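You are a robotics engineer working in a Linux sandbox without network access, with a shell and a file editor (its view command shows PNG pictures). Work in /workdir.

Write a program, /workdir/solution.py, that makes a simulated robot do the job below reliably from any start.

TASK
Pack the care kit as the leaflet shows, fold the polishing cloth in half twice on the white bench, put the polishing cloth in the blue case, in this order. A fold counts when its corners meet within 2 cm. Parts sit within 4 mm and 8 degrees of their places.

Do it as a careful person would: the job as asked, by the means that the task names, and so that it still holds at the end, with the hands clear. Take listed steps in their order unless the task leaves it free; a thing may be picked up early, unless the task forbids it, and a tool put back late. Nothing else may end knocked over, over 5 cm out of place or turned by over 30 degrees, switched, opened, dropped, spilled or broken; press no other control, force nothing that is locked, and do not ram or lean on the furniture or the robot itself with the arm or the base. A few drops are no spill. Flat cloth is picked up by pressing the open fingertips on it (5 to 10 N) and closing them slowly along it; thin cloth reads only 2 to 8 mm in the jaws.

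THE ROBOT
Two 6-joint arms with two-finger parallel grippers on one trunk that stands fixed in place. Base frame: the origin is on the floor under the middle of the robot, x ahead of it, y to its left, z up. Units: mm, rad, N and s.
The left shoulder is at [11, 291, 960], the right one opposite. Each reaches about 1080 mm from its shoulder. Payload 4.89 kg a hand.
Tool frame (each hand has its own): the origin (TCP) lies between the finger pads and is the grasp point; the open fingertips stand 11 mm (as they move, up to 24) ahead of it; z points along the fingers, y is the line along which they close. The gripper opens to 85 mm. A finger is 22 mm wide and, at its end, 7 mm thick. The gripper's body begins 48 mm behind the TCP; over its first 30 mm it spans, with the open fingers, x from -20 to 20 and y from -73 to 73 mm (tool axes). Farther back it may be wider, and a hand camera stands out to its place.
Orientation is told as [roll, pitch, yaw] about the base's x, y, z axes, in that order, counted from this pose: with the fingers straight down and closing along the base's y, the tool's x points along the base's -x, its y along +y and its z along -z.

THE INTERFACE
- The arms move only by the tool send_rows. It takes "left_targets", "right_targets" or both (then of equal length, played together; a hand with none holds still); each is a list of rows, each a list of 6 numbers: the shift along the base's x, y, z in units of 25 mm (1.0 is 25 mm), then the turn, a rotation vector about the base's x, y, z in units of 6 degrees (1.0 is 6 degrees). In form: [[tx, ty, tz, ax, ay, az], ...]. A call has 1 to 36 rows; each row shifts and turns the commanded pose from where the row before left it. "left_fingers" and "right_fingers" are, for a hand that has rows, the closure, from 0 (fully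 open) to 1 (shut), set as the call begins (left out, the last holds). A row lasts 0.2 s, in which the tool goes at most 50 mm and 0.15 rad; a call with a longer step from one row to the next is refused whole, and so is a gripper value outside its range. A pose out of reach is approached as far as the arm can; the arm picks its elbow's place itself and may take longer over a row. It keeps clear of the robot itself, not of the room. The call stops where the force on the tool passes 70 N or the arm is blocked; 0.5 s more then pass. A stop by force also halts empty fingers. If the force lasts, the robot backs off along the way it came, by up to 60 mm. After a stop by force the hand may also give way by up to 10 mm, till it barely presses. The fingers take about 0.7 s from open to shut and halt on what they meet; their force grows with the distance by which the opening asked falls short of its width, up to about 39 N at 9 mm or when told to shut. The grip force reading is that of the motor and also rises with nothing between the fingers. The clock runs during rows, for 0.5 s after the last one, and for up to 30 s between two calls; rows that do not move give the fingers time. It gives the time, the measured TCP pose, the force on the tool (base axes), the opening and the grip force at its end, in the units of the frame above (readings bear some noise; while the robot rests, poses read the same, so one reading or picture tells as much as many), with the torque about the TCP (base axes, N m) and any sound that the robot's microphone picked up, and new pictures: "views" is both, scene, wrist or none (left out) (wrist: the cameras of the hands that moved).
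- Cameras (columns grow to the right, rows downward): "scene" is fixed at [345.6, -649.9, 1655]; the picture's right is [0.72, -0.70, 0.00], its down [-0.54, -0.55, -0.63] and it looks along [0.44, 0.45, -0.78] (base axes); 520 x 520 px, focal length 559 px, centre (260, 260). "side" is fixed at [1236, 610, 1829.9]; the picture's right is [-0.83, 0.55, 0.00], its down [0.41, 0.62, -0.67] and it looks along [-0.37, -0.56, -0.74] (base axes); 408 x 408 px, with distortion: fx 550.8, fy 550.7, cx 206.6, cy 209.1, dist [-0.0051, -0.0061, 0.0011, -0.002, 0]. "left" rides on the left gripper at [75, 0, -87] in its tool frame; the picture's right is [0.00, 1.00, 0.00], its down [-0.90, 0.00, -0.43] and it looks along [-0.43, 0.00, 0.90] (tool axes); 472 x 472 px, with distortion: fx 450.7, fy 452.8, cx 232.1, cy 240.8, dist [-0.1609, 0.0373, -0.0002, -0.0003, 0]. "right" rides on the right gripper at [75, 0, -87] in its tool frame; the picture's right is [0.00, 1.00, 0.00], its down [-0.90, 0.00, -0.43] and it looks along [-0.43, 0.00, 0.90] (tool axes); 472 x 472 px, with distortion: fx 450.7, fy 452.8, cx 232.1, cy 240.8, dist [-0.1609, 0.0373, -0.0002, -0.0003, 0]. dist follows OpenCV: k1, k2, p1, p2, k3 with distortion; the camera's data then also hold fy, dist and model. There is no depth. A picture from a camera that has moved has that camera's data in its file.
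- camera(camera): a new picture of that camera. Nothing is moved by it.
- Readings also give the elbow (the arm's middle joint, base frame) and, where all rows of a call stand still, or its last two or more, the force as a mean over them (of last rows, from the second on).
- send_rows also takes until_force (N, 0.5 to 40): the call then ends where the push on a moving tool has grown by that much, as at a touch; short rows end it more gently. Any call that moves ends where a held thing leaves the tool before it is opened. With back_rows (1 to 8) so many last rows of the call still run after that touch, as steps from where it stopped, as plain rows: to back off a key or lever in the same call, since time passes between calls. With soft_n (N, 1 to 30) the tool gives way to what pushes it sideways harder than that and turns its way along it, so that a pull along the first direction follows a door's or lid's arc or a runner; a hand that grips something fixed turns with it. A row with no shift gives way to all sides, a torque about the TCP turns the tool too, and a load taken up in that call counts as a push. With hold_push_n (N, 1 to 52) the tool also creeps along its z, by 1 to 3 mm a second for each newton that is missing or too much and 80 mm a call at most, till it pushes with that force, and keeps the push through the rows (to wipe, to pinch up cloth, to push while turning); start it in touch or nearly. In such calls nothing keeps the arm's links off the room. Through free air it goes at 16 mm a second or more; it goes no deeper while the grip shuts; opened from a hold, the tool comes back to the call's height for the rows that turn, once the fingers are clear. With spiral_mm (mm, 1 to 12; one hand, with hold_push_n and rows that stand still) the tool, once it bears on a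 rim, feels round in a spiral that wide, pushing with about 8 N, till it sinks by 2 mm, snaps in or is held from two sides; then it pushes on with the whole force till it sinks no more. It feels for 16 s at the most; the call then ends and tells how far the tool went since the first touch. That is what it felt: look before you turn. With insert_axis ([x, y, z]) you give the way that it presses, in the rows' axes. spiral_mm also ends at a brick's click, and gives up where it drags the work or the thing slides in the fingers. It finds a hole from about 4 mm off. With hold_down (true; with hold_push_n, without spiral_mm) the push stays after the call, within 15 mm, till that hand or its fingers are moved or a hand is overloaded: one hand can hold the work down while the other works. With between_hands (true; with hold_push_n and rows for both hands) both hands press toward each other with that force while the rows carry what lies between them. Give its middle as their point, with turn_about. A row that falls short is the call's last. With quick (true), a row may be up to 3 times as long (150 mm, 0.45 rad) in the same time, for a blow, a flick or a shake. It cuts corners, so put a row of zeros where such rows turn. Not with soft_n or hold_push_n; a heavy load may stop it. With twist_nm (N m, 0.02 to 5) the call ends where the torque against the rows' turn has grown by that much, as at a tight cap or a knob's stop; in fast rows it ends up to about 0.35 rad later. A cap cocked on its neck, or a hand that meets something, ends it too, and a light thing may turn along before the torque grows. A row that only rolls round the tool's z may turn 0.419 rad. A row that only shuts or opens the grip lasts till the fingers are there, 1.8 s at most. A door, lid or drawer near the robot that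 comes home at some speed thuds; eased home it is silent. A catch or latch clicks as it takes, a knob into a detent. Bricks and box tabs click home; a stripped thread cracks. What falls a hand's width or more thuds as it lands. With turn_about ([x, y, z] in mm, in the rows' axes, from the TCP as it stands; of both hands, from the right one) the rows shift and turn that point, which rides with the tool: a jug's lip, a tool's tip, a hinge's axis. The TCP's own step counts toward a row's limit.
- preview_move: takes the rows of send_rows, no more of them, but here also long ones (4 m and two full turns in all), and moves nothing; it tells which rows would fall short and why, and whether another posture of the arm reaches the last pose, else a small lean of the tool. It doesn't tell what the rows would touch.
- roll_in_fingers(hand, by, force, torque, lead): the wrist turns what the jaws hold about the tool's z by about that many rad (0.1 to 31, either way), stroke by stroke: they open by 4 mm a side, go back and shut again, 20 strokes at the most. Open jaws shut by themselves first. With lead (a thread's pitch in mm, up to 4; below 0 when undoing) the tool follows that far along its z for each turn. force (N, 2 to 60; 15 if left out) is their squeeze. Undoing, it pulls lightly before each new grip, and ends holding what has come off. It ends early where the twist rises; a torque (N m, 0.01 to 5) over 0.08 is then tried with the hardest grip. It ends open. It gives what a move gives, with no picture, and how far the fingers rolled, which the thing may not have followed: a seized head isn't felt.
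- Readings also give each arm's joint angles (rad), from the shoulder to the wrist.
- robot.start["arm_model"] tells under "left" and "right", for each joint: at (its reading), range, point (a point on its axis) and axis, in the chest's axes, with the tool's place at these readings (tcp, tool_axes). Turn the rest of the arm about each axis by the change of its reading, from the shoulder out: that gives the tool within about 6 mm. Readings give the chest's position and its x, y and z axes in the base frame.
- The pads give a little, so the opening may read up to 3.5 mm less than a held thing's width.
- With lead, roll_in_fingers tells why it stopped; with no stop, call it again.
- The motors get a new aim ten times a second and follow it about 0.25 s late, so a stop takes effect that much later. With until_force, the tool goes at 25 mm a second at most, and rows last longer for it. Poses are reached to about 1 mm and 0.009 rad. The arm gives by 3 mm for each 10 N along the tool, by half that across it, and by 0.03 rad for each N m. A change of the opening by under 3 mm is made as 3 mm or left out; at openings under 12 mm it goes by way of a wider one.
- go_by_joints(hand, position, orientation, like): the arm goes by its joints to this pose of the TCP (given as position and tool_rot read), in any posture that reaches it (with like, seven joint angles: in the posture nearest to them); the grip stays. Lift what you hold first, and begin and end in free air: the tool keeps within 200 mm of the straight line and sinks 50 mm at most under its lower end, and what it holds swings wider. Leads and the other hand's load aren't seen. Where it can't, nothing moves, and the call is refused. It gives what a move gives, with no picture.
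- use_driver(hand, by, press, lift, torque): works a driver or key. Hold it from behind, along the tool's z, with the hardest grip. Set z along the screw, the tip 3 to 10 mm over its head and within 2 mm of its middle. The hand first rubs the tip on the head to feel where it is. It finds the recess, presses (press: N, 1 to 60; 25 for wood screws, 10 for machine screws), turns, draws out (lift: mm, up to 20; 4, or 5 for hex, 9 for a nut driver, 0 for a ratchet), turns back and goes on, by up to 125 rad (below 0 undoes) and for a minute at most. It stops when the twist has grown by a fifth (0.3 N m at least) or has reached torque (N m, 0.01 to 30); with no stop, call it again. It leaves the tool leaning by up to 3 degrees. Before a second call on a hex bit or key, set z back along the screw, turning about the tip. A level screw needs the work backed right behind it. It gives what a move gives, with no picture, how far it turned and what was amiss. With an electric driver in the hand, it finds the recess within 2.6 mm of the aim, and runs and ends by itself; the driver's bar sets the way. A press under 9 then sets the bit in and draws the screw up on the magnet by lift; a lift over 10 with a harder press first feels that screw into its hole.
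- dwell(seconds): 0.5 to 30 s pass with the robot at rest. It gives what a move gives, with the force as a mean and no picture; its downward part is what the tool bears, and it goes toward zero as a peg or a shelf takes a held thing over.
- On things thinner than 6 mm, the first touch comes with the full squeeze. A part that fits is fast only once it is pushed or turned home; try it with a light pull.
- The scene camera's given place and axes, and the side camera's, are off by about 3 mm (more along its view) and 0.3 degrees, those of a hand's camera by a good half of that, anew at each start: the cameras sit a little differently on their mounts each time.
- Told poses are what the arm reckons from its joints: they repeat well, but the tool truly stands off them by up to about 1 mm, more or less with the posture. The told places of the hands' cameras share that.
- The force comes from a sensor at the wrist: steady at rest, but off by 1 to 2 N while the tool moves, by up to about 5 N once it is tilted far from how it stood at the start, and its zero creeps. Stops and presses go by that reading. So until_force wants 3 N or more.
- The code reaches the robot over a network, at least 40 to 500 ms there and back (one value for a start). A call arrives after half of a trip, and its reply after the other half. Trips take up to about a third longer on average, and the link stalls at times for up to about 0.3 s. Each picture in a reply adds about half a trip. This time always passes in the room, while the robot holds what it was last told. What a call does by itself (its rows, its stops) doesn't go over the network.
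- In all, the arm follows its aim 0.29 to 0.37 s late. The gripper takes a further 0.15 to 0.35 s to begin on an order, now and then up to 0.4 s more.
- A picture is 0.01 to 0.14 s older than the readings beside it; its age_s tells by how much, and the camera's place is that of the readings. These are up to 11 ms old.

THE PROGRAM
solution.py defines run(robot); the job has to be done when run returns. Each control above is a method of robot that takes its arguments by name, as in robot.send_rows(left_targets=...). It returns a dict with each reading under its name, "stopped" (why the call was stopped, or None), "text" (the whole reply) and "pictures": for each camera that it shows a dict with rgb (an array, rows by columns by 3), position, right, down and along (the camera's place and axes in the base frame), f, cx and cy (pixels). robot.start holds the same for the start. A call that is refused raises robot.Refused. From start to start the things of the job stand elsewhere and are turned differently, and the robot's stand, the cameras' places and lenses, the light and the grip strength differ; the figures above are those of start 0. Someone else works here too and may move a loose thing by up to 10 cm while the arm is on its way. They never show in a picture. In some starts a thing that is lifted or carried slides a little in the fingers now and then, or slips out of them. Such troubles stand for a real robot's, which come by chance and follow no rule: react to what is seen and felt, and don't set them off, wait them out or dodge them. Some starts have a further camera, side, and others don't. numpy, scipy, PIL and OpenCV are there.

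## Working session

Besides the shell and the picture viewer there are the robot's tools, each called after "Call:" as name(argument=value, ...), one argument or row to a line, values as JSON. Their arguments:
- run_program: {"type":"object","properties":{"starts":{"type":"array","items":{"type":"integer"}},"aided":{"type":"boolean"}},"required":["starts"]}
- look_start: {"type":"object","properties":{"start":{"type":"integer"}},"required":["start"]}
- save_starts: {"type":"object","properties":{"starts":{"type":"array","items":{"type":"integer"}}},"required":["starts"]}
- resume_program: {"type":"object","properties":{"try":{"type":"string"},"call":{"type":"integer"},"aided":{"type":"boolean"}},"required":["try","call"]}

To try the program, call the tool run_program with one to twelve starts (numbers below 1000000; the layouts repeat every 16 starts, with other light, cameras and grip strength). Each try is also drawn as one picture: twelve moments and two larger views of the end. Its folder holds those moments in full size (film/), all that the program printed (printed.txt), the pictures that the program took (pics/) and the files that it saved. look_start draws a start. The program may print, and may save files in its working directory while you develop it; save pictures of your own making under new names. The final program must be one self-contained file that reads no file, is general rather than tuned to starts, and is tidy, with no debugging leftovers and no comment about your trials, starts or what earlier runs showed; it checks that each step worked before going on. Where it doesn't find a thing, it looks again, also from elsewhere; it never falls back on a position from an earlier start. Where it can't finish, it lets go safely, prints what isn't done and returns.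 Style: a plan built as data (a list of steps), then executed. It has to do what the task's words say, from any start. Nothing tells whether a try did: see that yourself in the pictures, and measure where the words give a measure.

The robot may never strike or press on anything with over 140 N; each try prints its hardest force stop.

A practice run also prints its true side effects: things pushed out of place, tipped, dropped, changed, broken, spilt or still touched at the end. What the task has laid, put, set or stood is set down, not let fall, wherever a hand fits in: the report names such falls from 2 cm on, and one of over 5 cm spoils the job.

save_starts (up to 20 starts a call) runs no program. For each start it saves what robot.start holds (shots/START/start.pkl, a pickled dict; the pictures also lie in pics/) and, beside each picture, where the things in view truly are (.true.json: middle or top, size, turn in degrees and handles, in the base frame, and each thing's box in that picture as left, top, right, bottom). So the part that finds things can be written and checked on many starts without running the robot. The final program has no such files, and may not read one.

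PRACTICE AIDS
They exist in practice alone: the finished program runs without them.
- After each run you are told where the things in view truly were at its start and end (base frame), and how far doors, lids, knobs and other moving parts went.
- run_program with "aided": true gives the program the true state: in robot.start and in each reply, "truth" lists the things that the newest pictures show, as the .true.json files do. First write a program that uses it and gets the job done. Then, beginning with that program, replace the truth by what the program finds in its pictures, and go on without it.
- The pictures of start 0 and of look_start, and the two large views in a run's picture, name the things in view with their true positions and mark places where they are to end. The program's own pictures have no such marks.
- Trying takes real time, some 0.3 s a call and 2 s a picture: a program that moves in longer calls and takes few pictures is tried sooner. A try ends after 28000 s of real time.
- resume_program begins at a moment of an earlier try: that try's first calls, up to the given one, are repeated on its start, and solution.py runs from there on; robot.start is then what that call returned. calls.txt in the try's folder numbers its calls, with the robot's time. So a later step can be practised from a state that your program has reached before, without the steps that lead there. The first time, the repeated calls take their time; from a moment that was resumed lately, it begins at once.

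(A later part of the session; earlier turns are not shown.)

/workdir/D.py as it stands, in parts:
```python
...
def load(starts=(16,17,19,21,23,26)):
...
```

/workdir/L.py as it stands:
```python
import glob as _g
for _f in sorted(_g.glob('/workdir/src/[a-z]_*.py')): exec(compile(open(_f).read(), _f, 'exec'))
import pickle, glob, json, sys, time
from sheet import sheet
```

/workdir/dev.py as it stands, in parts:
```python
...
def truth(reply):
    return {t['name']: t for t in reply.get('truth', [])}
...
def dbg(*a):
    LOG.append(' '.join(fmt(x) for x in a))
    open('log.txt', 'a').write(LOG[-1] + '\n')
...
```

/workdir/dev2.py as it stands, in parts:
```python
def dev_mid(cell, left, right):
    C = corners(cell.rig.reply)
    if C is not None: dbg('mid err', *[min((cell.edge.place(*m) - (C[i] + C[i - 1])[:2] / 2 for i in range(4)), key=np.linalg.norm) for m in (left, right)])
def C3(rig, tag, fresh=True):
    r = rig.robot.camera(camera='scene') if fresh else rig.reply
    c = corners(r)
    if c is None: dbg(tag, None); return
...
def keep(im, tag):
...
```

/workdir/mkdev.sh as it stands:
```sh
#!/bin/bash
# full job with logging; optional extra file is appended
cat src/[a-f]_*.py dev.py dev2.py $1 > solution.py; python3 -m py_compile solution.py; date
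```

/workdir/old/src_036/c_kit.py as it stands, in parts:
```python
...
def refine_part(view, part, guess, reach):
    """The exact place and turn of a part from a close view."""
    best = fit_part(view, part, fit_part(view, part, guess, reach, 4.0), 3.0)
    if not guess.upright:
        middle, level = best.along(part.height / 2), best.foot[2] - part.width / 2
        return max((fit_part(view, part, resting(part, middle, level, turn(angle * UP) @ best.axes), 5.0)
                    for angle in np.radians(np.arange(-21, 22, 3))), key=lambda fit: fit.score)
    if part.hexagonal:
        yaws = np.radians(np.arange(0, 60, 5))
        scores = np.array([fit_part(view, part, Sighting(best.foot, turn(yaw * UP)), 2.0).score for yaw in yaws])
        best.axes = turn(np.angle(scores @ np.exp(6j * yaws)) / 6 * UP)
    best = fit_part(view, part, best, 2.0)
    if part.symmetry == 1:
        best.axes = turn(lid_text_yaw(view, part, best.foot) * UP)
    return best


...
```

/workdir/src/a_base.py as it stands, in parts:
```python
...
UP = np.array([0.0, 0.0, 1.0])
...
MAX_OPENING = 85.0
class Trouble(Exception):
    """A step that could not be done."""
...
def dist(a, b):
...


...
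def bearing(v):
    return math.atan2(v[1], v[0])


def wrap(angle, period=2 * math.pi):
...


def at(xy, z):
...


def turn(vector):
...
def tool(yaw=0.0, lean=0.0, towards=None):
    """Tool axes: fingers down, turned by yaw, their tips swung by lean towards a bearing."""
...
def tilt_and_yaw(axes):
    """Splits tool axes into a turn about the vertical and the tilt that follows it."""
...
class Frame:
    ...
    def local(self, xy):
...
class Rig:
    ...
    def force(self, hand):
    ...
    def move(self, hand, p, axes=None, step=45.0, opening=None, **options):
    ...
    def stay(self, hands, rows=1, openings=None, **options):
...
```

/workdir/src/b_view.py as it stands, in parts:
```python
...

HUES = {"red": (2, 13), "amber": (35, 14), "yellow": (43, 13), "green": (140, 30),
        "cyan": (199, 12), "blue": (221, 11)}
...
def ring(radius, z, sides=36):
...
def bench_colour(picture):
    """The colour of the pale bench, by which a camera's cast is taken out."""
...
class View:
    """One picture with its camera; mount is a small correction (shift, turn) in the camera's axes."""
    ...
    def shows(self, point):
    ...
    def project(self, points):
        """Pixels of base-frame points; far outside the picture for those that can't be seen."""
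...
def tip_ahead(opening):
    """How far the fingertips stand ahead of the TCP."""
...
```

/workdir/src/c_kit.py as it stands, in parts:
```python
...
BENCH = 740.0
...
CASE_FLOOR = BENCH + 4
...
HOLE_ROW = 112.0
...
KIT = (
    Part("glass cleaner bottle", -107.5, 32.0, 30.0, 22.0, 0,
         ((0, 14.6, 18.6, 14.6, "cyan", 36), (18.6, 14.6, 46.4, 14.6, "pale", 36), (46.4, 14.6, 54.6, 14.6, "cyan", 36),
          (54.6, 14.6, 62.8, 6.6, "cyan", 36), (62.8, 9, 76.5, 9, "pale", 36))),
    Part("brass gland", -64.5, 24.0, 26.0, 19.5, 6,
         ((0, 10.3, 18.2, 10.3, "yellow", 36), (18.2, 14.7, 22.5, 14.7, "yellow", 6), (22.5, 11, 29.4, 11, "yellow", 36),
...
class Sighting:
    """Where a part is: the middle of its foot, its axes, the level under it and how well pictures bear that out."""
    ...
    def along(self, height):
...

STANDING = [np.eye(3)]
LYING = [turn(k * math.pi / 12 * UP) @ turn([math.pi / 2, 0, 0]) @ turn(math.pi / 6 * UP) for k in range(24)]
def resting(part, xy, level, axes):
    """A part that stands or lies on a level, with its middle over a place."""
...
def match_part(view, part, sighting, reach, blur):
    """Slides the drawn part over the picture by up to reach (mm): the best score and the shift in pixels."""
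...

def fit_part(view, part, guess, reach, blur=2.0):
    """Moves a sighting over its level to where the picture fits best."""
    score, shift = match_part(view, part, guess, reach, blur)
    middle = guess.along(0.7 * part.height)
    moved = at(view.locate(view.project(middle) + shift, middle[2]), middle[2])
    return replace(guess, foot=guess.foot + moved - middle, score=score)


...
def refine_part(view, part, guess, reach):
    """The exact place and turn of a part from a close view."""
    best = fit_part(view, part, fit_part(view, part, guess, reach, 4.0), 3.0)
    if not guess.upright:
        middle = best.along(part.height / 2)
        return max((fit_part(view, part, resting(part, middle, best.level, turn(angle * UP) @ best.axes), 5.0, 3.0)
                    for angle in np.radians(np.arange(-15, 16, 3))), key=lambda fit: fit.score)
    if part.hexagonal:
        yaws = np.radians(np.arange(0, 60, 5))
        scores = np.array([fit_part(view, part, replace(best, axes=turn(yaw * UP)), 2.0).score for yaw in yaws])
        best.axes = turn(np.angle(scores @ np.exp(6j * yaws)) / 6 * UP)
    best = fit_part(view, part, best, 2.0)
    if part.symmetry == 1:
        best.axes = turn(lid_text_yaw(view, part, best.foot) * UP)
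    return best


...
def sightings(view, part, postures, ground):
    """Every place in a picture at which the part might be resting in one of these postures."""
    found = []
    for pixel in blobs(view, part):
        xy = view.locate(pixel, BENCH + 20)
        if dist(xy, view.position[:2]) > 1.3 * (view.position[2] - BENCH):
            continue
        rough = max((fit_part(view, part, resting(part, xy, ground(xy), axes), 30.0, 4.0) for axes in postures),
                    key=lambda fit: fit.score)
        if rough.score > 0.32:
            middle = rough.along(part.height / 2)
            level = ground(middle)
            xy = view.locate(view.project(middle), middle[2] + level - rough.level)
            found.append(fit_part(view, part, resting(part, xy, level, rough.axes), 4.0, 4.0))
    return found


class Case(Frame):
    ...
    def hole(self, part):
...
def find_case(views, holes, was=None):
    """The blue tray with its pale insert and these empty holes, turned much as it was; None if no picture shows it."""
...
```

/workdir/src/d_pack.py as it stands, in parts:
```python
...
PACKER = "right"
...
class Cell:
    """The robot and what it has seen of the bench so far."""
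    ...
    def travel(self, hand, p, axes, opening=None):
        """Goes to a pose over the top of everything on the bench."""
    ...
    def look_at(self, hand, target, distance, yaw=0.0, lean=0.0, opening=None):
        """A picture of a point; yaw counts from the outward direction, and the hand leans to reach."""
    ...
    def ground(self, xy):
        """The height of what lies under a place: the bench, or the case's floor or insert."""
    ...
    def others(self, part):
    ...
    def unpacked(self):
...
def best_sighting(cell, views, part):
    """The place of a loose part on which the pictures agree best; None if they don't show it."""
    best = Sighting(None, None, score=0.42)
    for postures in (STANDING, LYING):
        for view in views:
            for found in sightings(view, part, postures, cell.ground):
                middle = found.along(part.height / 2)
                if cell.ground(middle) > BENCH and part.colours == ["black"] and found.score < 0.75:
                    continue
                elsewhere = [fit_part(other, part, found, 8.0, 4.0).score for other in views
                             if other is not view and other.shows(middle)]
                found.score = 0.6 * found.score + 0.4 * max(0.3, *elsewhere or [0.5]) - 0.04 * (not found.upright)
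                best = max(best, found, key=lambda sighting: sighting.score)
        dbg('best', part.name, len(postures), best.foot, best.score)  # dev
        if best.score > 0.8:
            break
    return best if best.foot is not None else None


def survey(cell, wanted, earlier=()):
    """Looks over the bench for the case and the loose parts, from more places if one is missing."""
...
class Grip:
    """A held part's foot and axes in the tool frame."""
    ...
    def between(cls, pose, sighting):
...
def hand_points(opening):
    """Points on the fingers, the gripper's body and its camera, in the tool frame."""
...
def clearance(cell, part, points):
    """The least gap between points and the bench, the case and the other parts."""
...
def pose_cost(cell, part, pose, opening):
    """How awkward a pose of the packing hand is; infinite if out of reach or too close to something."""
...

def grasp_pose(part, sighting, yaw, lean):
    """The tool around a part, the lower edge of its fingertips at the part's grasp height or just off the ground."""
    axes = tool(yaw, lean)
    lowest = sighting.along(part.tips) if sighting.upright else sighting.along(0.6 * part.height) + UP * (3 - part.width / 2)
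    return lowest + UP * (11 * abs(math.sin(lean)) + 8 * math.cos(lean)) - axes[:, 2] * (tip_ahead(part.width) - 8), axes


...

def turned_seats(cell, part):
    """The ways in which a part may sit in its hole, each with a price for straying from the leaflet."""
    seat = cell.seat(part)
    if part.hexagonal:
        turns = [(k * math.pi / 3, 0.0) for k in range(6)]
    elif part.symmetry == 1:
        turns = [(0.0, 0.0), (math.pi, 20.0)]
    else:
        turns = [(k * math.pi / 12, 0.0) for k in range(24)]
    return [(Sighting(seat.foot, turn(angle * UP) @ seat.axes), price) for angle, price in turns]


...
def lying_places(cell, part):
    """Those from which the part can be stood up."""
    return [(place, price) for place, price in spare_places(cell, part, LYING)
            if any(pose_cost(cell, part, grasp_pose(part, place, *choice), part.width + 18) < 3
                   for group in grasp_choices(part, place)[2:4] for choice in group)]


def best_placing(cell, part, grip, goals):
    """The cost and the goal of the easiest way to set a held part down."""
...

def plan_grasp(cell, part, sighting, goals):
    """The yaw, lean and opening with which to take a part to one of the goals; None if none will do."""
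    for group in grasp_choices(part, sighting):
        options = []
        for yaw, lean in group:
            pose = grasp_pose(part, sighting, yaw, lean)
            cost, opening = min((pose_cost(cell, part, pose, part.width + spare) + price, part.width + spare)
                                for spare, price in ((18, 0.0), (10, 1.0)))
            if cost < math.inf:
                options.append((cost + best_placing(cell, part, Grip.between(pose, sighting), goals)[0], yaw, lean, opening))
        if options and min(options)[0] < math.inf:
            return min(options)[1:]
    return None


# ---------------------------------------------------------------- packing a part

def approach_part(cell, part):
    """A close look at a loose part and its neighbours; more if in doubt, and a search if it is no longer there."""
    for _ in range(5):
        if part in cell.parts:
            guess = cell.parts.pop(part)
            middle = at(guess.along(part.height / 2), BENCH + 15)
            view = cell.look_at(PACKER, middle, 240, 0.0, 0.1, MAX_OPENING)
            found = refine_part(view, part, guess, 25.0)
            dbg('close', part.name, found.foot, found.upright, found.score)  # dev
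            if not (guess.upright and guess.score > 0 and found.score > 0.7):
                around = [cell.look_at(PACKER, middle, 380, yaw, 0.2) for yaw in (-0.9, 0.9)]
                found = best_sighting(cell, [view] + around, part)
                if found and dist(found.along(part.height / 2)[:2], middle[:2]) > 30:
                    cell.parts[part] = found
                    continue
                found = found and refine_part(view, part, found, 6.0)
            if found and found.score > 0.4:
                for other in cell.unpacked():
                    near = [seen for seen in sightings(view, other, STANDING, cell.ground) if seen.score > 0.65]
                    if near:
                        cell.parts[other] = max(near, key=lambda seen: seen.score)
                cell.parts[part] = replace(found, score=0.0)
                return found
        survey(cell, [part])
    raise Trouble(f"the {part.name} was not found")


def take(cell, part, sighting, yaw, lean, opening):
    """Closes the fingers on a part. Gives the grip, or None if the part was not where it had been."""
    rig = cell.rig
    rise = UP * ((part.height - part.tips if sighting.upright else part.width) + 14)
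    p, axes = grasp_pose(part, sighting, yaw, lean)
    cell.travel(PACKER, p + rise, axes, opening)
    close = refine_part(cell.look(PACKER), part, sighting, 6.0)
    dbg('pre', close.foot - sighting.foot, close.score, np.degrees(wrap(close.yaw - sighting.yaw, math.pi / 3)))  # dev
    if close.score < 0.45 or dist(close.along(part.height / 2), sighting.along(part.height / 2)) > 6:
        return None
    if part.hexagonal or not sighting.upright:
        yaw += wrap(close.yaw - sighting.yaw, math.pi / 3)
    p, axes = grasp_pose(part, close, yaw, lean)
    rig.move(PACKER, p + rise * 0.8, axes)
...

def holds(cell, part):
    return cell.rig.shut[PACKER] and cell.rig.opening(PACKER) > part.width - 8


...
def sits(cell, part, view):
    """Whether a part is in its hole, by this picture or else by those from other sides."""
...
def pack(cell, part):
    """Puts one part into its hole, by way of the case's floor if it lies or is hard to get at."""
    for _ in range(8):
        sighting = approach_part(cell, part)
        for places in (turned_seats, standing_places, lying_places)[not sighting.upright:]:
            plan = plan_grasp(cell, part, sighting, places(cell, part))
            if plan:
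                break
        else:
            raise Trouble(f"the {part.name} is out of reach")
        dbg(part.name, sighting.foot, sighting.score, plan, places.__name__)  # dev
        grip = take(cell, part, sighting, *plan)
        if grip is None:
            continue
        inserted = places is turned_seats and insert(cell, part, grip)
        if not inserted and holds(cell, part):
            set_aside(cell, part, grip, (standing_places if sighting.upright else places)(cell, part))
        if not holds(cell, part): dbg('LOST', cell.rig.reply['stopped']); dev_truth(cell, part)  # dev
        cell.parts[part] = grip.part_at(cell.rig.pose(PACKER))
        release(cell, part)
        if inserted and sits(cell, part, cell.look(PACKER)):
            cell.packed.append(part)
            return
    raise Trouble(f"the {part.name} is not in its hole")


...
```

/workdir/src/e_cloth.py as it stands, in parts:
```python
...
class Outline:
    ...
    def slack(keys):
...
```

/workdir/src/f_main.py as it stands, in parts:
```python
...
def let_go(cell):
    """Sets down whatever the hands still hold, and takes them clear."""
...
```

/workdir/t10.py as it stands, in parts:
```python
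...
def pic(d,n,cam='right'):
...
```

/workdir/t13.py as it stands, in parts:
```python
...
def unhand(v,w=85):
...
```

View /workdir/v/a.png

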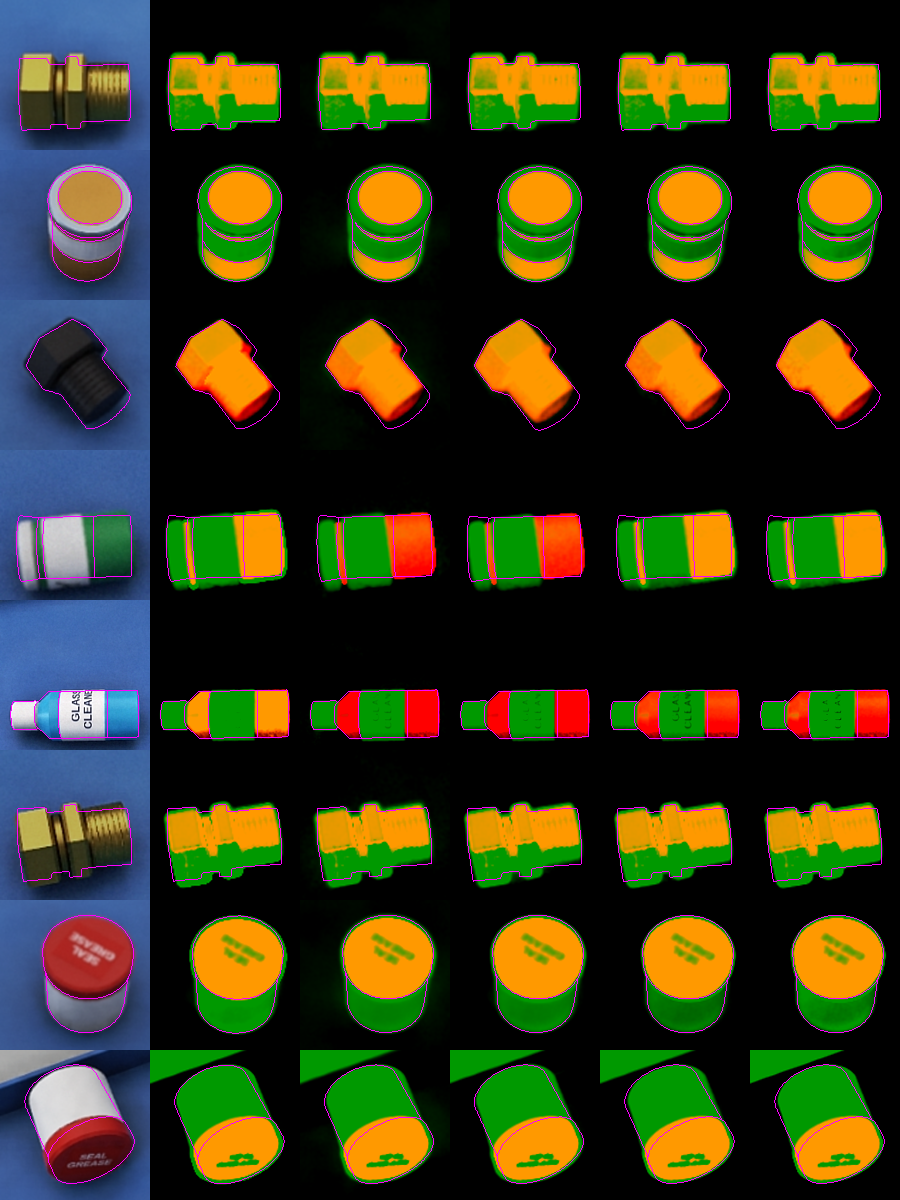

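```bash
cd /workdir && cat > t18.py <<'E'
from t13 import *
C=pickle.load(open('lying.pkl','rb')); rows=[]
P={p.name:p for p in KIT}
for s,t,W,case in C:
    if t['name']=='brass gland':
        v=W[0]; u=np.int32(v.project(np.array(t['centre']))); hsv=cv2.cvtColor(cv2.GaussianBlur(v.rgb,(0,0),0.7),cv2.COLOR_RGB2HSV)
        print(s,' '.join('%d/%.2f/%.2f'%tuple(hsv[u[1]+k,u[0]]) for k in range(-24,25,4)))
for yel in ((43,13),(60,30)):
  L.HUES['yellow']=yel
  for s,t,W,case in C:
    part=P[t['name']]; c=np.array(t['centre']); out=[]; ims=[]
    if yel[0]>43 and part is not KIT[1]: continue
    level=744 if case.local(t['centre'][:2]).__abs__().max()<140 else 740
    for v in W: v.maps={}
    for blur in (4,6,8):
        def joint(axes):
            fs=[fit_part(v,part,resting(part,c,level,axes),6.0,blur) for v in W]; return np.mean([f.score for f in fs]),fs
        sc=[joint(turn(a*UP)@LYING[0]) for a in np.radians(np.arange(0,360,7.5))]; k=int(np.argmax([x[0] for x in sc])); up=joint(np.eye(3))
        out.append('b%d L%.2f F%.2f o15 %.2f U%.2f'%(blur,sc[k][0],max(sc[(k+j)%48][0] for j in range(20,29)),sc[(k+2)%48][0],up[0]))
    print(s,level,t['name'][:8],'%2d'%t['tilt'],' | '.join(out))
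E
python3 t18.py
```

```text
52 217/0.59/0.24 64/0.44/0.30 64/0.47/0.30 63/0.48/0.30 60/0.48/0.29 62/0.48/0.30 57/0.58/0.29 55/0.55/1.13 55/0.59/1.15 54/0.60/1.15 54/0.61/1.14 53/0.61/1.15 53/0.59/1.14
61 29/0.12/0.29 39/0.64/0.40 41/0.75/0.41 43/0.77/0.41 41/0.72/0.42 41/0.74/0.41 43/0.78/0.40 45/0.63/0.97 46/0.66/1.23 46/0.66/1.23 47/0.66/1.23 46/0.67/1.23 46/0.65/1.23
89 211/0.52/0.17 106/0.29/0.21 79/0.38/0.25 75/0.51/0.24 69/0.45/0.27 64/0.46/0.29 56/0.62/0.32 52/0.54/1.12 52/0.58/1.12 51/0.58/1.12 51/0.58/1.12 51/0.58/1.12 50/0.59/1.12
48 740 glass cl 90 b4 L0.81 F0.32 o15 0.43 U0.12 | b6 L0.87 F0.37 o15 0.53 U0.14 | b8 L0.91 F0.42 o15 0.60 U0.15
50 740 drying c 90 b4 L0.77 F0.34 o15 0.50 U0.19 | b6 L0.84 F0.30 o15 0.64 U0.24 | b8 L0.88 F0.30 o15 0.72 U0.25
52 744 brass gl 90 b4 L0.44 F0.32 o15 0.23 U0.11 | b6 L0.52 F0.41 o15 0.34 U0.13 | b8 L0.59 F0.49 o15 0.43 U0.17
53 740 grease t  0 b4 L0.48 F0.20 o15 0.46 U0.91 | b6 L0.51 F0.16 o15 0.51 U0.94 | b8 L0.51 F0.19 o15 0.51 U0.95
55 744 touch-up  0 b4 L0.27 F0.23 o15 0.21 U0.78 | b6 L0.32 F0.25 o15 0.26 U0.84 | b8 L0.35 F0.27 o15 0.31 U0.88
57 740 glass cl 90 b4 L0.82 F0.26 o15 0.46 U0.12 | b6 L0.87 F0.32 o15 0.56 U0.14 | b8 L0.91 F0.38 o15 0.63 U0.16
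57 744 stopping 82 b4 L0.49 F0.34 o15 0.37 U0.31 | b6 L0.61 F0.45 o15 0.51 U0.42 | b8 L0.69 F0.55 o15 0.62 U0.52
61 740 brass gl 90 b4 L0.71 F0.41 o15 0.35 U0.16 | b6 L0.78 F0.50 o15 0.47 U0.20 | b8 L0.82 F0.58 o15 0.56 U0.24
61 744 drying c 90 b4 L0.56 F0.36 o15 0.32 U0.14 | b6 L0.68 F0.47 o15 0.45 U0.17 | b8 L0.75 F0.53 o15 0.55 U0.20
63 740 stopping 90 b4 L0.76 F0.56 o15 0.55 U0.40 | b6 L0.82 F0.65 o15 0.67 U0.50 | b8 L0.86 F0.72 o15 0.75 U0.59
73 740 grease t  0 b4 L0.46 F0.20 o15 0.44 U0.91 | b6 L0.51 F0.22 o15 0.49 U0.94 | b8 L0.51 F0.24 o15 0.51 U0.96
73 740 touch-up 89 b4 L0.21 F0.08 o15 0.17 U0.09 | b6 L0.23 F0.11 o15 0.20 U0.11 | b8 L0.23 F0.12 o15 0.21 U0.13
77 744 glass cl 90 b4 L0.73 F0.25 o15 0.28 U0.09 | b6 L0.80 F0.33 o15 0.36 U0.12 | b8 L0.84 F0.41 o15 0.44 U0.13
77 740 stopping 90 b4 L0.81 F0.53 o15 0.56 U0.41 | b6 L0.86 F0.62 o15 0.68 U0.49 | b8 L0.89 F0.71 o15 0.76 U0.57
89 744 brass gl 90 b4 L0.44 F0.32 o15 0.24 U0.11 | b6 L0.52 F0.40 o15 0.34 U0.14 | b8 L0.58 F0.47 o15 0.43 U0.18
89 740 drying c 90 b4 L0.72 F0.34 o15 0.53 U0.25 | b6 L0.80 F0.33 o15 0.65 U0.29 | b8 L0.85 F0.34 o15 0.73 U0.30
93 744 grease t  0 b4 L0.25 F0.23 o15 0.22 U0.67 | b6 L0.32 F0.28 o15 0.29 U0.77 | b8 L0.38 F0.32 o15 0.35 U0.83
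93 740 touch-up  0 b4 L0.22 F0.18 o15 0.19 U0.84 | b6 L0.27 F0.19 o15 0.23 U0.88 | b8 L0.31 F0.18 o15 0.27 U0.91
00 744 grease t 90 b4 L0.58 F0.44 o15 0.35 U0.21 | b6 L0.67 F0.48 o15 0.48 U0.26 | b8 L0.72 F0.51 o15 0.56 U0.31
52 744 brass gl 90 b4 L0.48 F0.34 o15 0.26 U0.12 | b6 L0.58 F0.45 o15 0.38 U0.15 | b8 L0.65 F0.53 o15 0.48 U0.20
61 740 brass gl 90 b4 L0.71 F0.41 o15 0.35 U0.16 | b6 L0.78 F0.50 o15 0.47 U0.20 | b8 L0.82 F0.58 o15 0.56 U0.24
89 744 brass gl 90 b4 L0.47 F0.33 o15 0.26 U0.12 | b6 L0.56 F0.42 o15 0.38 U0.15 | b8 L0.63 F0.51 o15 0.48 U0.20
```

```bash
cd /workdir && python3 - <<'E'
p='src/c_kit.py'; s=open(p).read()
s=s.replace("ground(xy), axes), 30.0, 4.0)","ground(xy), axes), 30.0, ROUGH)")
s=s.replace("level, rough.axes), 4.0, 4.0))","level, rough.axes), 4.0, ROUGH))")
s=s.replace("STANDING = [np.eye(3)]","ROUGH = 6.0\nSTANDING = [np.eye(3)]")
open(p,'w').write(s)
p='src/d_pack.py'; s=open(p).read()
s=s.replace("fit_part(other, part, found, 8.0, 4.0)","fit_part(other, part, found, 8.0, ROUGH)")
open(p,'w').write(s)
p='src/b_view.py'; s=open(p).read()
s=s.replace('"yellow": (43, 13)','"yellow": (55, 25)')
open(p,'w').write(s)
E
nproc; cat > t19.py <<'E'
from t13 import *
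from multiprocessing import Pool
cv2.setNumThreads(1)
class FC: ground=Cell.ground
def cands(cell,views,part,postures):
    out=[]
    for view in views:
        for found in sightings(view, part, postures, cell.ground):
            middle = found.along(part.height / 2)
            elsewhere = [fit_part(other, part, found, 8.0, L.ROUGH).score for other in views if other is not view and other.shows(middle)]
            out.append((0.6 * found.score + 0.4 * max(0.3, *elsewhere or [0.5]),middle,found.level))
    return out
def one(d):
    ns=sorted(int(os.path.basename(f)[:3]) for f in glob.glob(d+'/pics/*_right.png'))[1:]
    white=bench_colour(pic(d,ns[0])); V=[View(pic(d,n),white) for n in ns[:4]]
    for v in V: unhand(v)
    cell=FC(); cell.case=find_case(V,KIT); R=[]
    for blur in (4.0,6.0):
        L.ROUGH=blur; r=[]
        for part in KIT:
            S=cands(cell,V,part,STANDING); Y=cands(cell,V,part,LYING)
            b=max(S,key=lambda c:c[0]); near=lambda c: dist(c[1][:2],b[1][:2])<40
            m=lambda cs: max([c[0] for c in cs],default=0)
            r.append([b[0],m([c for c in Y if near(c)])]+[m([c for c in Z if not near(c) and c[2]==lv]) for Z in (S,Y) for lv in (740,744,760)])
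        R.append(r)
    return R
if __name__=='__main__':
    ds=sorted(glob.glob('runs/03[456]_*')); R=np.array(Pool(8).map(one,ds))
    for b in (0,1):
        print('blur',(4,6)[b],' true min/med | lying-on-true max, min margin | false standing bench/floor/insert max | false lying')
        for k,p in enumerate(KIT):
            r=R[:,b,k]; print(p.name[:8],'%.2f %.2f | %.2f %.2f |'%(r[:,0].min(),np.median(r[:,0]),r[:,1].max(),(r[:,0]-r[:,1]).min()),r[:,2:5].max(0),r[:,5:].max(0),'med',np.median(r[:,2:],0),'margin %.2f'%(r[:,0]-r[:,2:5].max(1)).min())
E
time python3 t19.py
```

```text
2
blur 4  true min/med | lying-on-true max, min margin | false standing bench/floor/insert max | false lying
glass cl 0.67 0.85 | 0.43 0.43 | [0. 0. 0.] [0.45 0.   0.  ] med [0.   0.   0.   0.34 0.   0.  ] margin 0.67
brass gl 0.54 0.67 | 0.60 0.03 | [0. 0. 0.] [0.48 0.   0.  ] med [0.   0.   0.   0.41 0.   0.  ] margin 0.54
grease t 0.74 0.90 | 0.77 0.15 | [0. 0. 0.] [0.39 0.   0.  ] med [0. 0. 0. 0. 0. 0.] margin 0.74
stopping 0.66 0.76 | 0.71 0.12 | [0.53 0.39 0.49] [0.58 0.45 0.48] med [0.48 0.15 0.41 0.52 0.34 0.42] margin 0.14
drying c 0.42 0.60 | 0.46 0.11 | [0. 0. 0.] [0. 0. 0.] med [0. 0. 0. 0. 0. 0.] margin 0.42
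touch-up 0.73 0.82 | 0.47 0.33 | [0.35 0.   0.  ] [0.51 0.   0.  ] med [0.   0.   0.   0.44 0.   0.  ] margin 0.41
blur 6  true min/med | lying-on-true max, min margin | false standing bench/floor/insert max | false lying
glass cl 0.72 0.90 | 0.44 0.31 | [0. 0. 0.] [0.47 0.   0.  ] med [0.   0.   0.   0.41 0.   0.  ] margin 0.72
brass gl 0.61 0.76 | 0.66 0.05 | [0.33 0.   0.  ] [0.53 0.   0.  ] med [0.   0.   0.   0.44 0.   0.  ] margin 0.33
grease t 0.76 0.94 | 0.82 0.13 | [0. 0. 0.] [0.42 0.   0.  ] med [0. 0. 0. 0. 0. 0.] margin 0.76
stopping 0.71 0.84 | 0.78 0.11 | [0.54 0.43 0.53] [0.6  0.46 0.47] med [0.51 0.3  0.44 0.51 0.34 0.43] margin 0.18
drying c 0.49 0.67 | 0.47 0.18 | [0. 0. 0.] [0.45 0.   0.  ] med [0.   0.   0.   0.18 0.   0.  ] margin 0.49
touch-up 0.76 0.87 | 0.55 0.28 | [0.43 0.   0.  ] [0.57 0.   0.  ] med [0.33 0.   0.   0.47 0.   0.  ] margin 0.42
real	5m12.492s
user	10m18.167s
sys	0m1.871s
```

```bash
cd /workdir && python3 - <<'E'
p='src/c_kit.py'; s=open(p).read()
s=s.replace('''def fit_part(view, part, guess, reach, blur=2.0):
    """Moves a sighting over its level to where the picture fits best."""
    score, shift = match_part(view, part, guess, reach, blur)
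''','''def fit_part(view, part, guess, reach, blur=None):
    """Moves a sighting over its level to where the picture fits best. The blur (mm) tells how strictly."""
    sharp = guess.upright and guess.level != CASE_FLOOR
    score, shift = match_part(view, part, guess, reach, blur or (2.0 if sharp else ROUGH))
''')
s=s.replace("turn(angle * UP) @ best.axes), 5.0, 3.0)","turn(angle * UP) @ best.axes), 5.0)")
s=s.replace("fit_part(view, part, guess, reach, 4.0), 3.0)","fit_part(view, part, guess, reach, ROUGH), 3.0)")
open(p,'w').write(s)
p='src/d_pack.py'; s=open(p).read()
s=s.replace("score=0.42)","score=0.45)")
s=s.replace('''                if cell.ground(middle) > BENCH and part.colours == ["black"] and found.score < 0.75:
                    continue
''','')
a=s.index("def grasp_pose("); b=s.index("def turned_seats(")
s=s[:a]+'''def grasp_pose(part, sighting, axes):
    """The tool around a part, the lower edge of its fingertips at the part's grasp height or just off the ground."""
    lowest = sighting.along(part.tips) if sighting.upright else at(sighting.along(0.6 * part.height), sighting.level + 3)
    return lowest + UP * (np.abs(axes[2]) @ [11, part.width / 2 + 8, 8]) - axes[:, 2] * (tip_ahead(part.width) - 8), axes


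def grasp_choices(part, sighting):
    """The tool's axes at a part, in groups from the plainest on."""
    if sighting.upright:
        yaws = np.arange(6) * math.pi / 3 + math.pi / 6 if part.hexagonal else np.arange(24) * math.pi / 12
        return [[tool(sighting.yaw + yaw, lean) for yaw in yaws] for lean in (0.0, 0.12, 0.24, 0.36, 0.5)]
    footward = bearing(-sighting.axes[:, 2])
    slants = [(lean, 0.0) for lean in (0.0, 0.3, 0.66, 0.9, 0.78, -0.3, -0.55)]
    slants += [(lean, roll) for lean in (0.0, 0.3, -0.3) for roll in (0.3, -0.3)]
    return [[turn(roll * sighting.axes[:, 2]) @ tool(footward + flip, lean, footward) for flip in (0, math.pi)]
            for lean, roll in slants]


'''+s[b:]
s=s.replace("grasp_pose(part, place, *choice), part.width + 18) < 3\n                   for group in grasp_choices(part, place)[2:4] for choice in group)]","grasp_pose(part, place, axes), part.width + 18) < 3\n                   for group in grasp_choices(part, place)[2:4] for axes in group)]")
a=s.index("def plan_grasp("); b=s.index("# ---------------------------------------------------------------- packing a part")
s=s[:a]+'''def plan_grasp(cell, part, sighting, goals):
    """The tool's axes and opening with which to take a part to one of the goals; None if none will do."""
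    for group in grasp_choices(part, sighting):
        best = (math.inf, None)
        for axes in group:
            pose = grasp_pose(part, sighting, axes)
            cost, opening = min((pose_cost(cell, part, pose, part.width + spare) + price, part.width + spare)
                                for spare, price in ((18, 0.0), (10, 1.0)))
            if cost < best[0]:
                cost += best_placing(cell, part, Grip.between(pose, sighting), goals)[0]
                best = min(best, (cost, (axes, opening)), key=lambda option: option[0])
        if best[1]:
            return best[1]
    return None


'''+s[b:]
a=s.index("def approach_part("); b=s.index("def holds(")
s=s[:a]+'''def approach_part(cell, part):
    """A close look at a loose part and its neighbours; more if in doubt, and a search if it is no longer there."""
    def look(sighting, distance, yaw, lean):
        return cell.look_at(PACKER, at(sighting.along(part.height / 2), BENCH + 15), distance, yaw, lean, MAX_OPENING)

    for _ in range(5):
        if part in cell.parts:
            guess = cell.parts.pop(part)
            view = look(guess, 240, 0.0, 0.1)
            found = refine_part(view, part, guess, 25.0)
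            dbg('close', part.name, found.foot, found.upright, found.score)  # dev
            if not (guess.upright and guess.score > 0 and found.score > 0.7):
                found = best_sighting(cell, [view] + [look(guess, 380, yaw, 0.2) for yaw in (-0.9, 0.9)], part)
                if found:
                    view = look(found, 240, 0.0, -0.1)
                    found = refine_part(view, part, found, 20.0)
                    dbg('again', found.foot, found.upright, found.score)  # dev
            if found and found.score > 0.45:
                for other in cell.unpacked():
                    near = [seen for seen in sightings(view, other, STANDING, cell.ground) if seen.score > 0.72]
                    if near:
                        cell.parts[other] = max(near, key=lambda seen: seen.score)
                cell.parts[part] = replace(found, score=0.0)
                return found
        survey(cell, [part])
    raise Trouble(f"the {part.name} was not found")


def take(cell, part, sighting, axes, opening):
    """Closes the fingers on a part. Gives the grip, or None if the part was not where it had been."""
    rig = cell.rig
    rise = UP * ((part.height - part.tips if sighting.upright else part.width) + 14)
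    cell.travel(PACKER, grasp_pose(part, sighting, axes)[0] + rise, axes, opening)
    if sighting.upright:
        close = refine_part(cell.look(PACKER), part, sighting, 6.0)
        dbg('pre', close.foot - sighting.foot, close.score, np.degrees(wrap(close.yaw - sighting.yaw, math.pi / 3)))  # dev
        if close.score < 0.45 or dist(close.foot, sighting.foot) > 6:
            return None
        if part.hexagonal:
            axes = turn(wrap(close.yaw - sighting.yaw, math.pi / 3) * UP) @ axes
        sighting = close
    p, axes = grasp_pose(part, sighting, axes)
    rig.move(PACKER, p + rise * 0.8, axes)
    if not rig.move(PACKER, p, axes, 5.0, until_force=6.0):
        dbg('touch', rig.pose(PACKER)[0] - p, rig.reply['stopped'])  # dev
        rig.shift(PACKER, rise)
        return None
    if sighting.upright:
        last = fit_part(cell.look(PACKER), part, sighting, 5.0)
        dbg('at', last.foot - sighting.foot, last.score, rig.pose(PACKER)[0] - p)  # dev
        if last.score < 0.4 or dist(last.foot, sighting.foot) > 3:
            return None
        sighting = replace(sighting, foot=(last.foot + sighting.foot) / 2)
    rig.stay([PACKER], 1, {PACKER: 0.0})
    dbg('width', rig.opening(PACKER) - part.width, rig.reply['right_gripper_force'], rig.force(PACKER))  # dev
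    if not -4.5 < rig.opening(PACKER) - part.width < (1.5 if sighting.upright else 5.0):
        rig.stay([PACKER], 1, {PACKER: opening})
        return None
    grip = Grip.between(rig.pose(PACKER), sighting)
    grip.foot[1] = 0.0
    return grip


'''+s[b:]
s=s.replace("dbg(part.name, sighting.foot, sighting.score, plan, places.__name__)","dbg(part.name, sighting.foot, sighting.score, tilt_and_yaw(plan[0]), plan[1], places.__name__)")
s=s.replace('''        inserted = places is turned_seats and insert(cell, part, grip)
        if not inserted and holds(cell, part):
''','''        if not (places is turned_seats and insert(cell, part, grip)) and holds(cell, part):
''')
s=s.replace('''        if inserted and sits(cell, part, cell.look(PACKER)):
''','''        if dist(cell.parts[part].foot[:2], cell.case.hole(part)) < 25 and sits(cell, part, cell.look(PACKER)):
''')
open(p,'w').write(s)
E
cat > e26.py <<'E'
import os, re
N = int(re.search(r'start(\d+)', os.getcwd()).group(1))
RNG = np.random.default_rng(N)
DROPS = {k: (RNG.choice([0.1, 0.4, 0.6, 0.8, 0.93, 1.0]), RNG.uniform(0.45, 0.85), RNG.uniform(-3.14, 3.14)) for k in RNG.permutation(6)[:4]}
_insert = insert
def insert(cell, part, grip):
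    drop = DROPS.pop(KIT.index(part), None)
    if not drop: return _insert(cell, part, grip)
    f, lean, yaw = drop
    rig = cell.rig; p, R = rig.aim[PACKER]
    xy = p[:2] + f * (cell.case.hole(part) - p[:2]) + RNG.normal(0, 6, 2)
    body = np.vstack([hand_points(part.width + 20), grip.foot + np.vstack([ring(part.radius, z, 12) for z in (0, part.height)]) @ grip.axes.T])
    for k in range(24):
        axes = tool(yaw + k * 0.52, lean * (1 if k < 12 else -1))
        if rig.reach[PACKER].slack(at(xy, 800), axes) > 0 and rig.reach[PACKER].slack(at(xy, 900), axes) > 0: break
    z = next(z for z in np.arange(760, 900, 3.0) if clearance(cell, part, at(xy, z) + body @ axes.T) > 10)
    dbg('DROP', part.name, drop, z)
    rig.move(PACKER, at(p, 900)); rig.move(PACKER, at(xy, 900), axes); rig.move(PACKER, at(xy, z), axes)
    rig.stay([PACKER], 4, {PACKER: part.width + 20}); rig.stay([PACKER], 4, {PACKER: 0})
    return False
_approach = approach_part
def approach_part(cell, part):
    s = _approach(cell, part); t = truth(cell.rig.reply).get(part.name)
    if t and (t['tilt'] > 5 or not s.upright): dbg('   LYING', s.upright, s.along(part.height / 2) - t['centre'], np.degrees(bearing(s.axes[:, 2])), s.score, 'true tilt', t['tilt'], 'level', s.level)
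    return s
def dev_truth(cell, part):
    t = truth(cell.rig.robot.camera(camera='scene')).get(part.name) or truth(cell.rig.robot.camera(camera='right')).get(part.name)
    dbg('   truth', part.name, t and (t['centre'], 'tilt', t['tilt'], 'local', cell.case.local(t['centre'][:2]) - [part.hole_x, HOLE_ROW]))
_pack = pack
def pack(cell, part):
    t0 = cell.rig.reply['time_s']
    try: _pack(cell, part); dbg('PACKED', part.name, cell.rig.reply['time_s'] - t0)
    except Trouble as e:
        dbg('PACKFAIL', str(e)); dev_truth(cell, part); let_go(cell); cell.packed.append(part)
PLAN = [(s[0], pack, s[2]) if s[1] is _pack else s for s in PLAN[:9]]
E
./mkdev.sh e26.py; python3 t17.py
```

```text
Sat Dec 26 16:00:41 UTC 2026
48 glass cl 90 [ 938. -150.  755.] lvl 740.0 ly [-1.  2.  0.] 0.85 [0.87 0.89 0.9 ] [105. 105. 102.] 1.4s
50 drying c 90 [ 669. -186.  753.] lvl 740.0 ly [1. 5. 0.] 0.77 [0.8  0.89 0.84] [111. 111. 105.] 0.9s
52 brass gl 90 [ 767. -431.  757.] lvl 744.0 ly [ 1. -0.  0.] 0.57 [0.67 0.58 0.54] [87. 90. 87.] 2.6s
53 grease t 0 [ 894. -115.  758.] lvl 740.0 up [0. 0. 0.] 0.94 [0.86 0.84 0.85] [0. 0. 0.] 0.2s
55 touch-up 0 [ 655. -502.  762.] lvl 744.0 up [ 1. -1.  1.] 0.86 [0.87 0.84 0.83] [0. 0. 0.] 0.3s
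57 glass cl 90 [1016. -256.  755.] lvl 740.0 ly [ 4. -0.  0.] 0.73 [0.88 0.88 0.89] [66. 69. 66.] 1.2s
57 stopping 82 [ 770. -477.  755.] lvl 744.0 ly [-1. -2.  0.] 0.63 [0.65 0.69 0.5 ] [33. 30. 30.] 4.8s
61 brass gl 90 [ 718. -179.  753.] lvl 740.0 ly [ 1. -1.  0.] 0.75 [0.76 0.79 0.8 ] [105. 105. 105.] 4.7s
61 drying c 90 [ 847. -424.  757.] lvl 744.0 ly [3. 0. 0.] 0.62 [0.7  0.72 0.65] [96. 96. 93.] 1.3s
63 stopping 90 [ 528. -147.  752.] lvl 740.0 ly [ 1. -2. -0.] 0.81 [0.78 0.89 0.84] [120. 123. 123.] 3.7s
73 grease t 0 [ 900. -221.  758.] lvl 740.0 up [ 1. -1.  0.] 0.95 [0.86 0.88 0.85] [0. 0. 0.] 0.2s
73 touch-up 89 [ 877. -104.  755.] lvl 760.0 ly [ -91. -200.   20.] 0.46 [0.   0.25 0.64] [45. 60. 66.] 0.6s
77 glass cl 90 [ 846. -405.  759.] lvl 744.0 ly [ 1. -1.  0.] 0.80 [0.82 0.86 0.75] [90. 90. 90.] 2.0s
77 stopping 90 [ 633. -272.  752.] lvl 740.0 ly [-0. -1. -0.] 0.75 [0.89 0.86 0.82] [21. 24. 24.] 6.7s
89 brass gl 90 [ 773. -467.  757.] lvl 744.0 ly [ 1. -1.  0.] 0.48 [0.63 0.52 0.52] [96. 99. 96.] 1.4s
89 drying c 90 [ 712. -204.  753.] lvl 740.0 ly [ 4. -1.  0.] 0.77 [0.8  0.86 0.79] [93. 93. 90.] 0.8s
93 grease t 0 [ 856. -451.  762.] lvl 744.0 up [ 2. -1.  0.] 0.79 [0.81 0.75 0.75] [0. 0. 0.] 1.0s
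93 touch-up 0 [ 783. -198.  758.] lvl 740.0 up [-0. -1.  1.] 0.91 [0.86 0.6  0.52] [0. 0. 0.] 0.3s
00 grease t 90 [ 841 -364  762] lvl 744.0 ly [1. 2. 0.] 0.60 [0.69 0.69 0.67] [-156. -159. -153.] 1.1s
```

```bash
cd /workdir && python3 - <<'E'
p='src/d_pack.py'; s=open(p).read()
s=s.replace('''    best = Sighting(None, None, score=0.45)
''','''    taken = [seen.foot[:2] for other, seen in cell.others(part) if other in cell.packed or seen.score > 0.7]
    best = Sighting(None, None, score=0.45)
''')
s=s.replace('''                middle = found.along(part.height / 2)
                elsewhere''','''                middle = found.along(part.height / 2)
                if any(dist(middle[:2], xy) < 20 for xy in taken):
                    continue
                elsewhere''')
open(p,'w').write(s)
E
./mkdev.sh e26.py
```

```text
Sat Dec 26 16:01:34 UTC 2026
```

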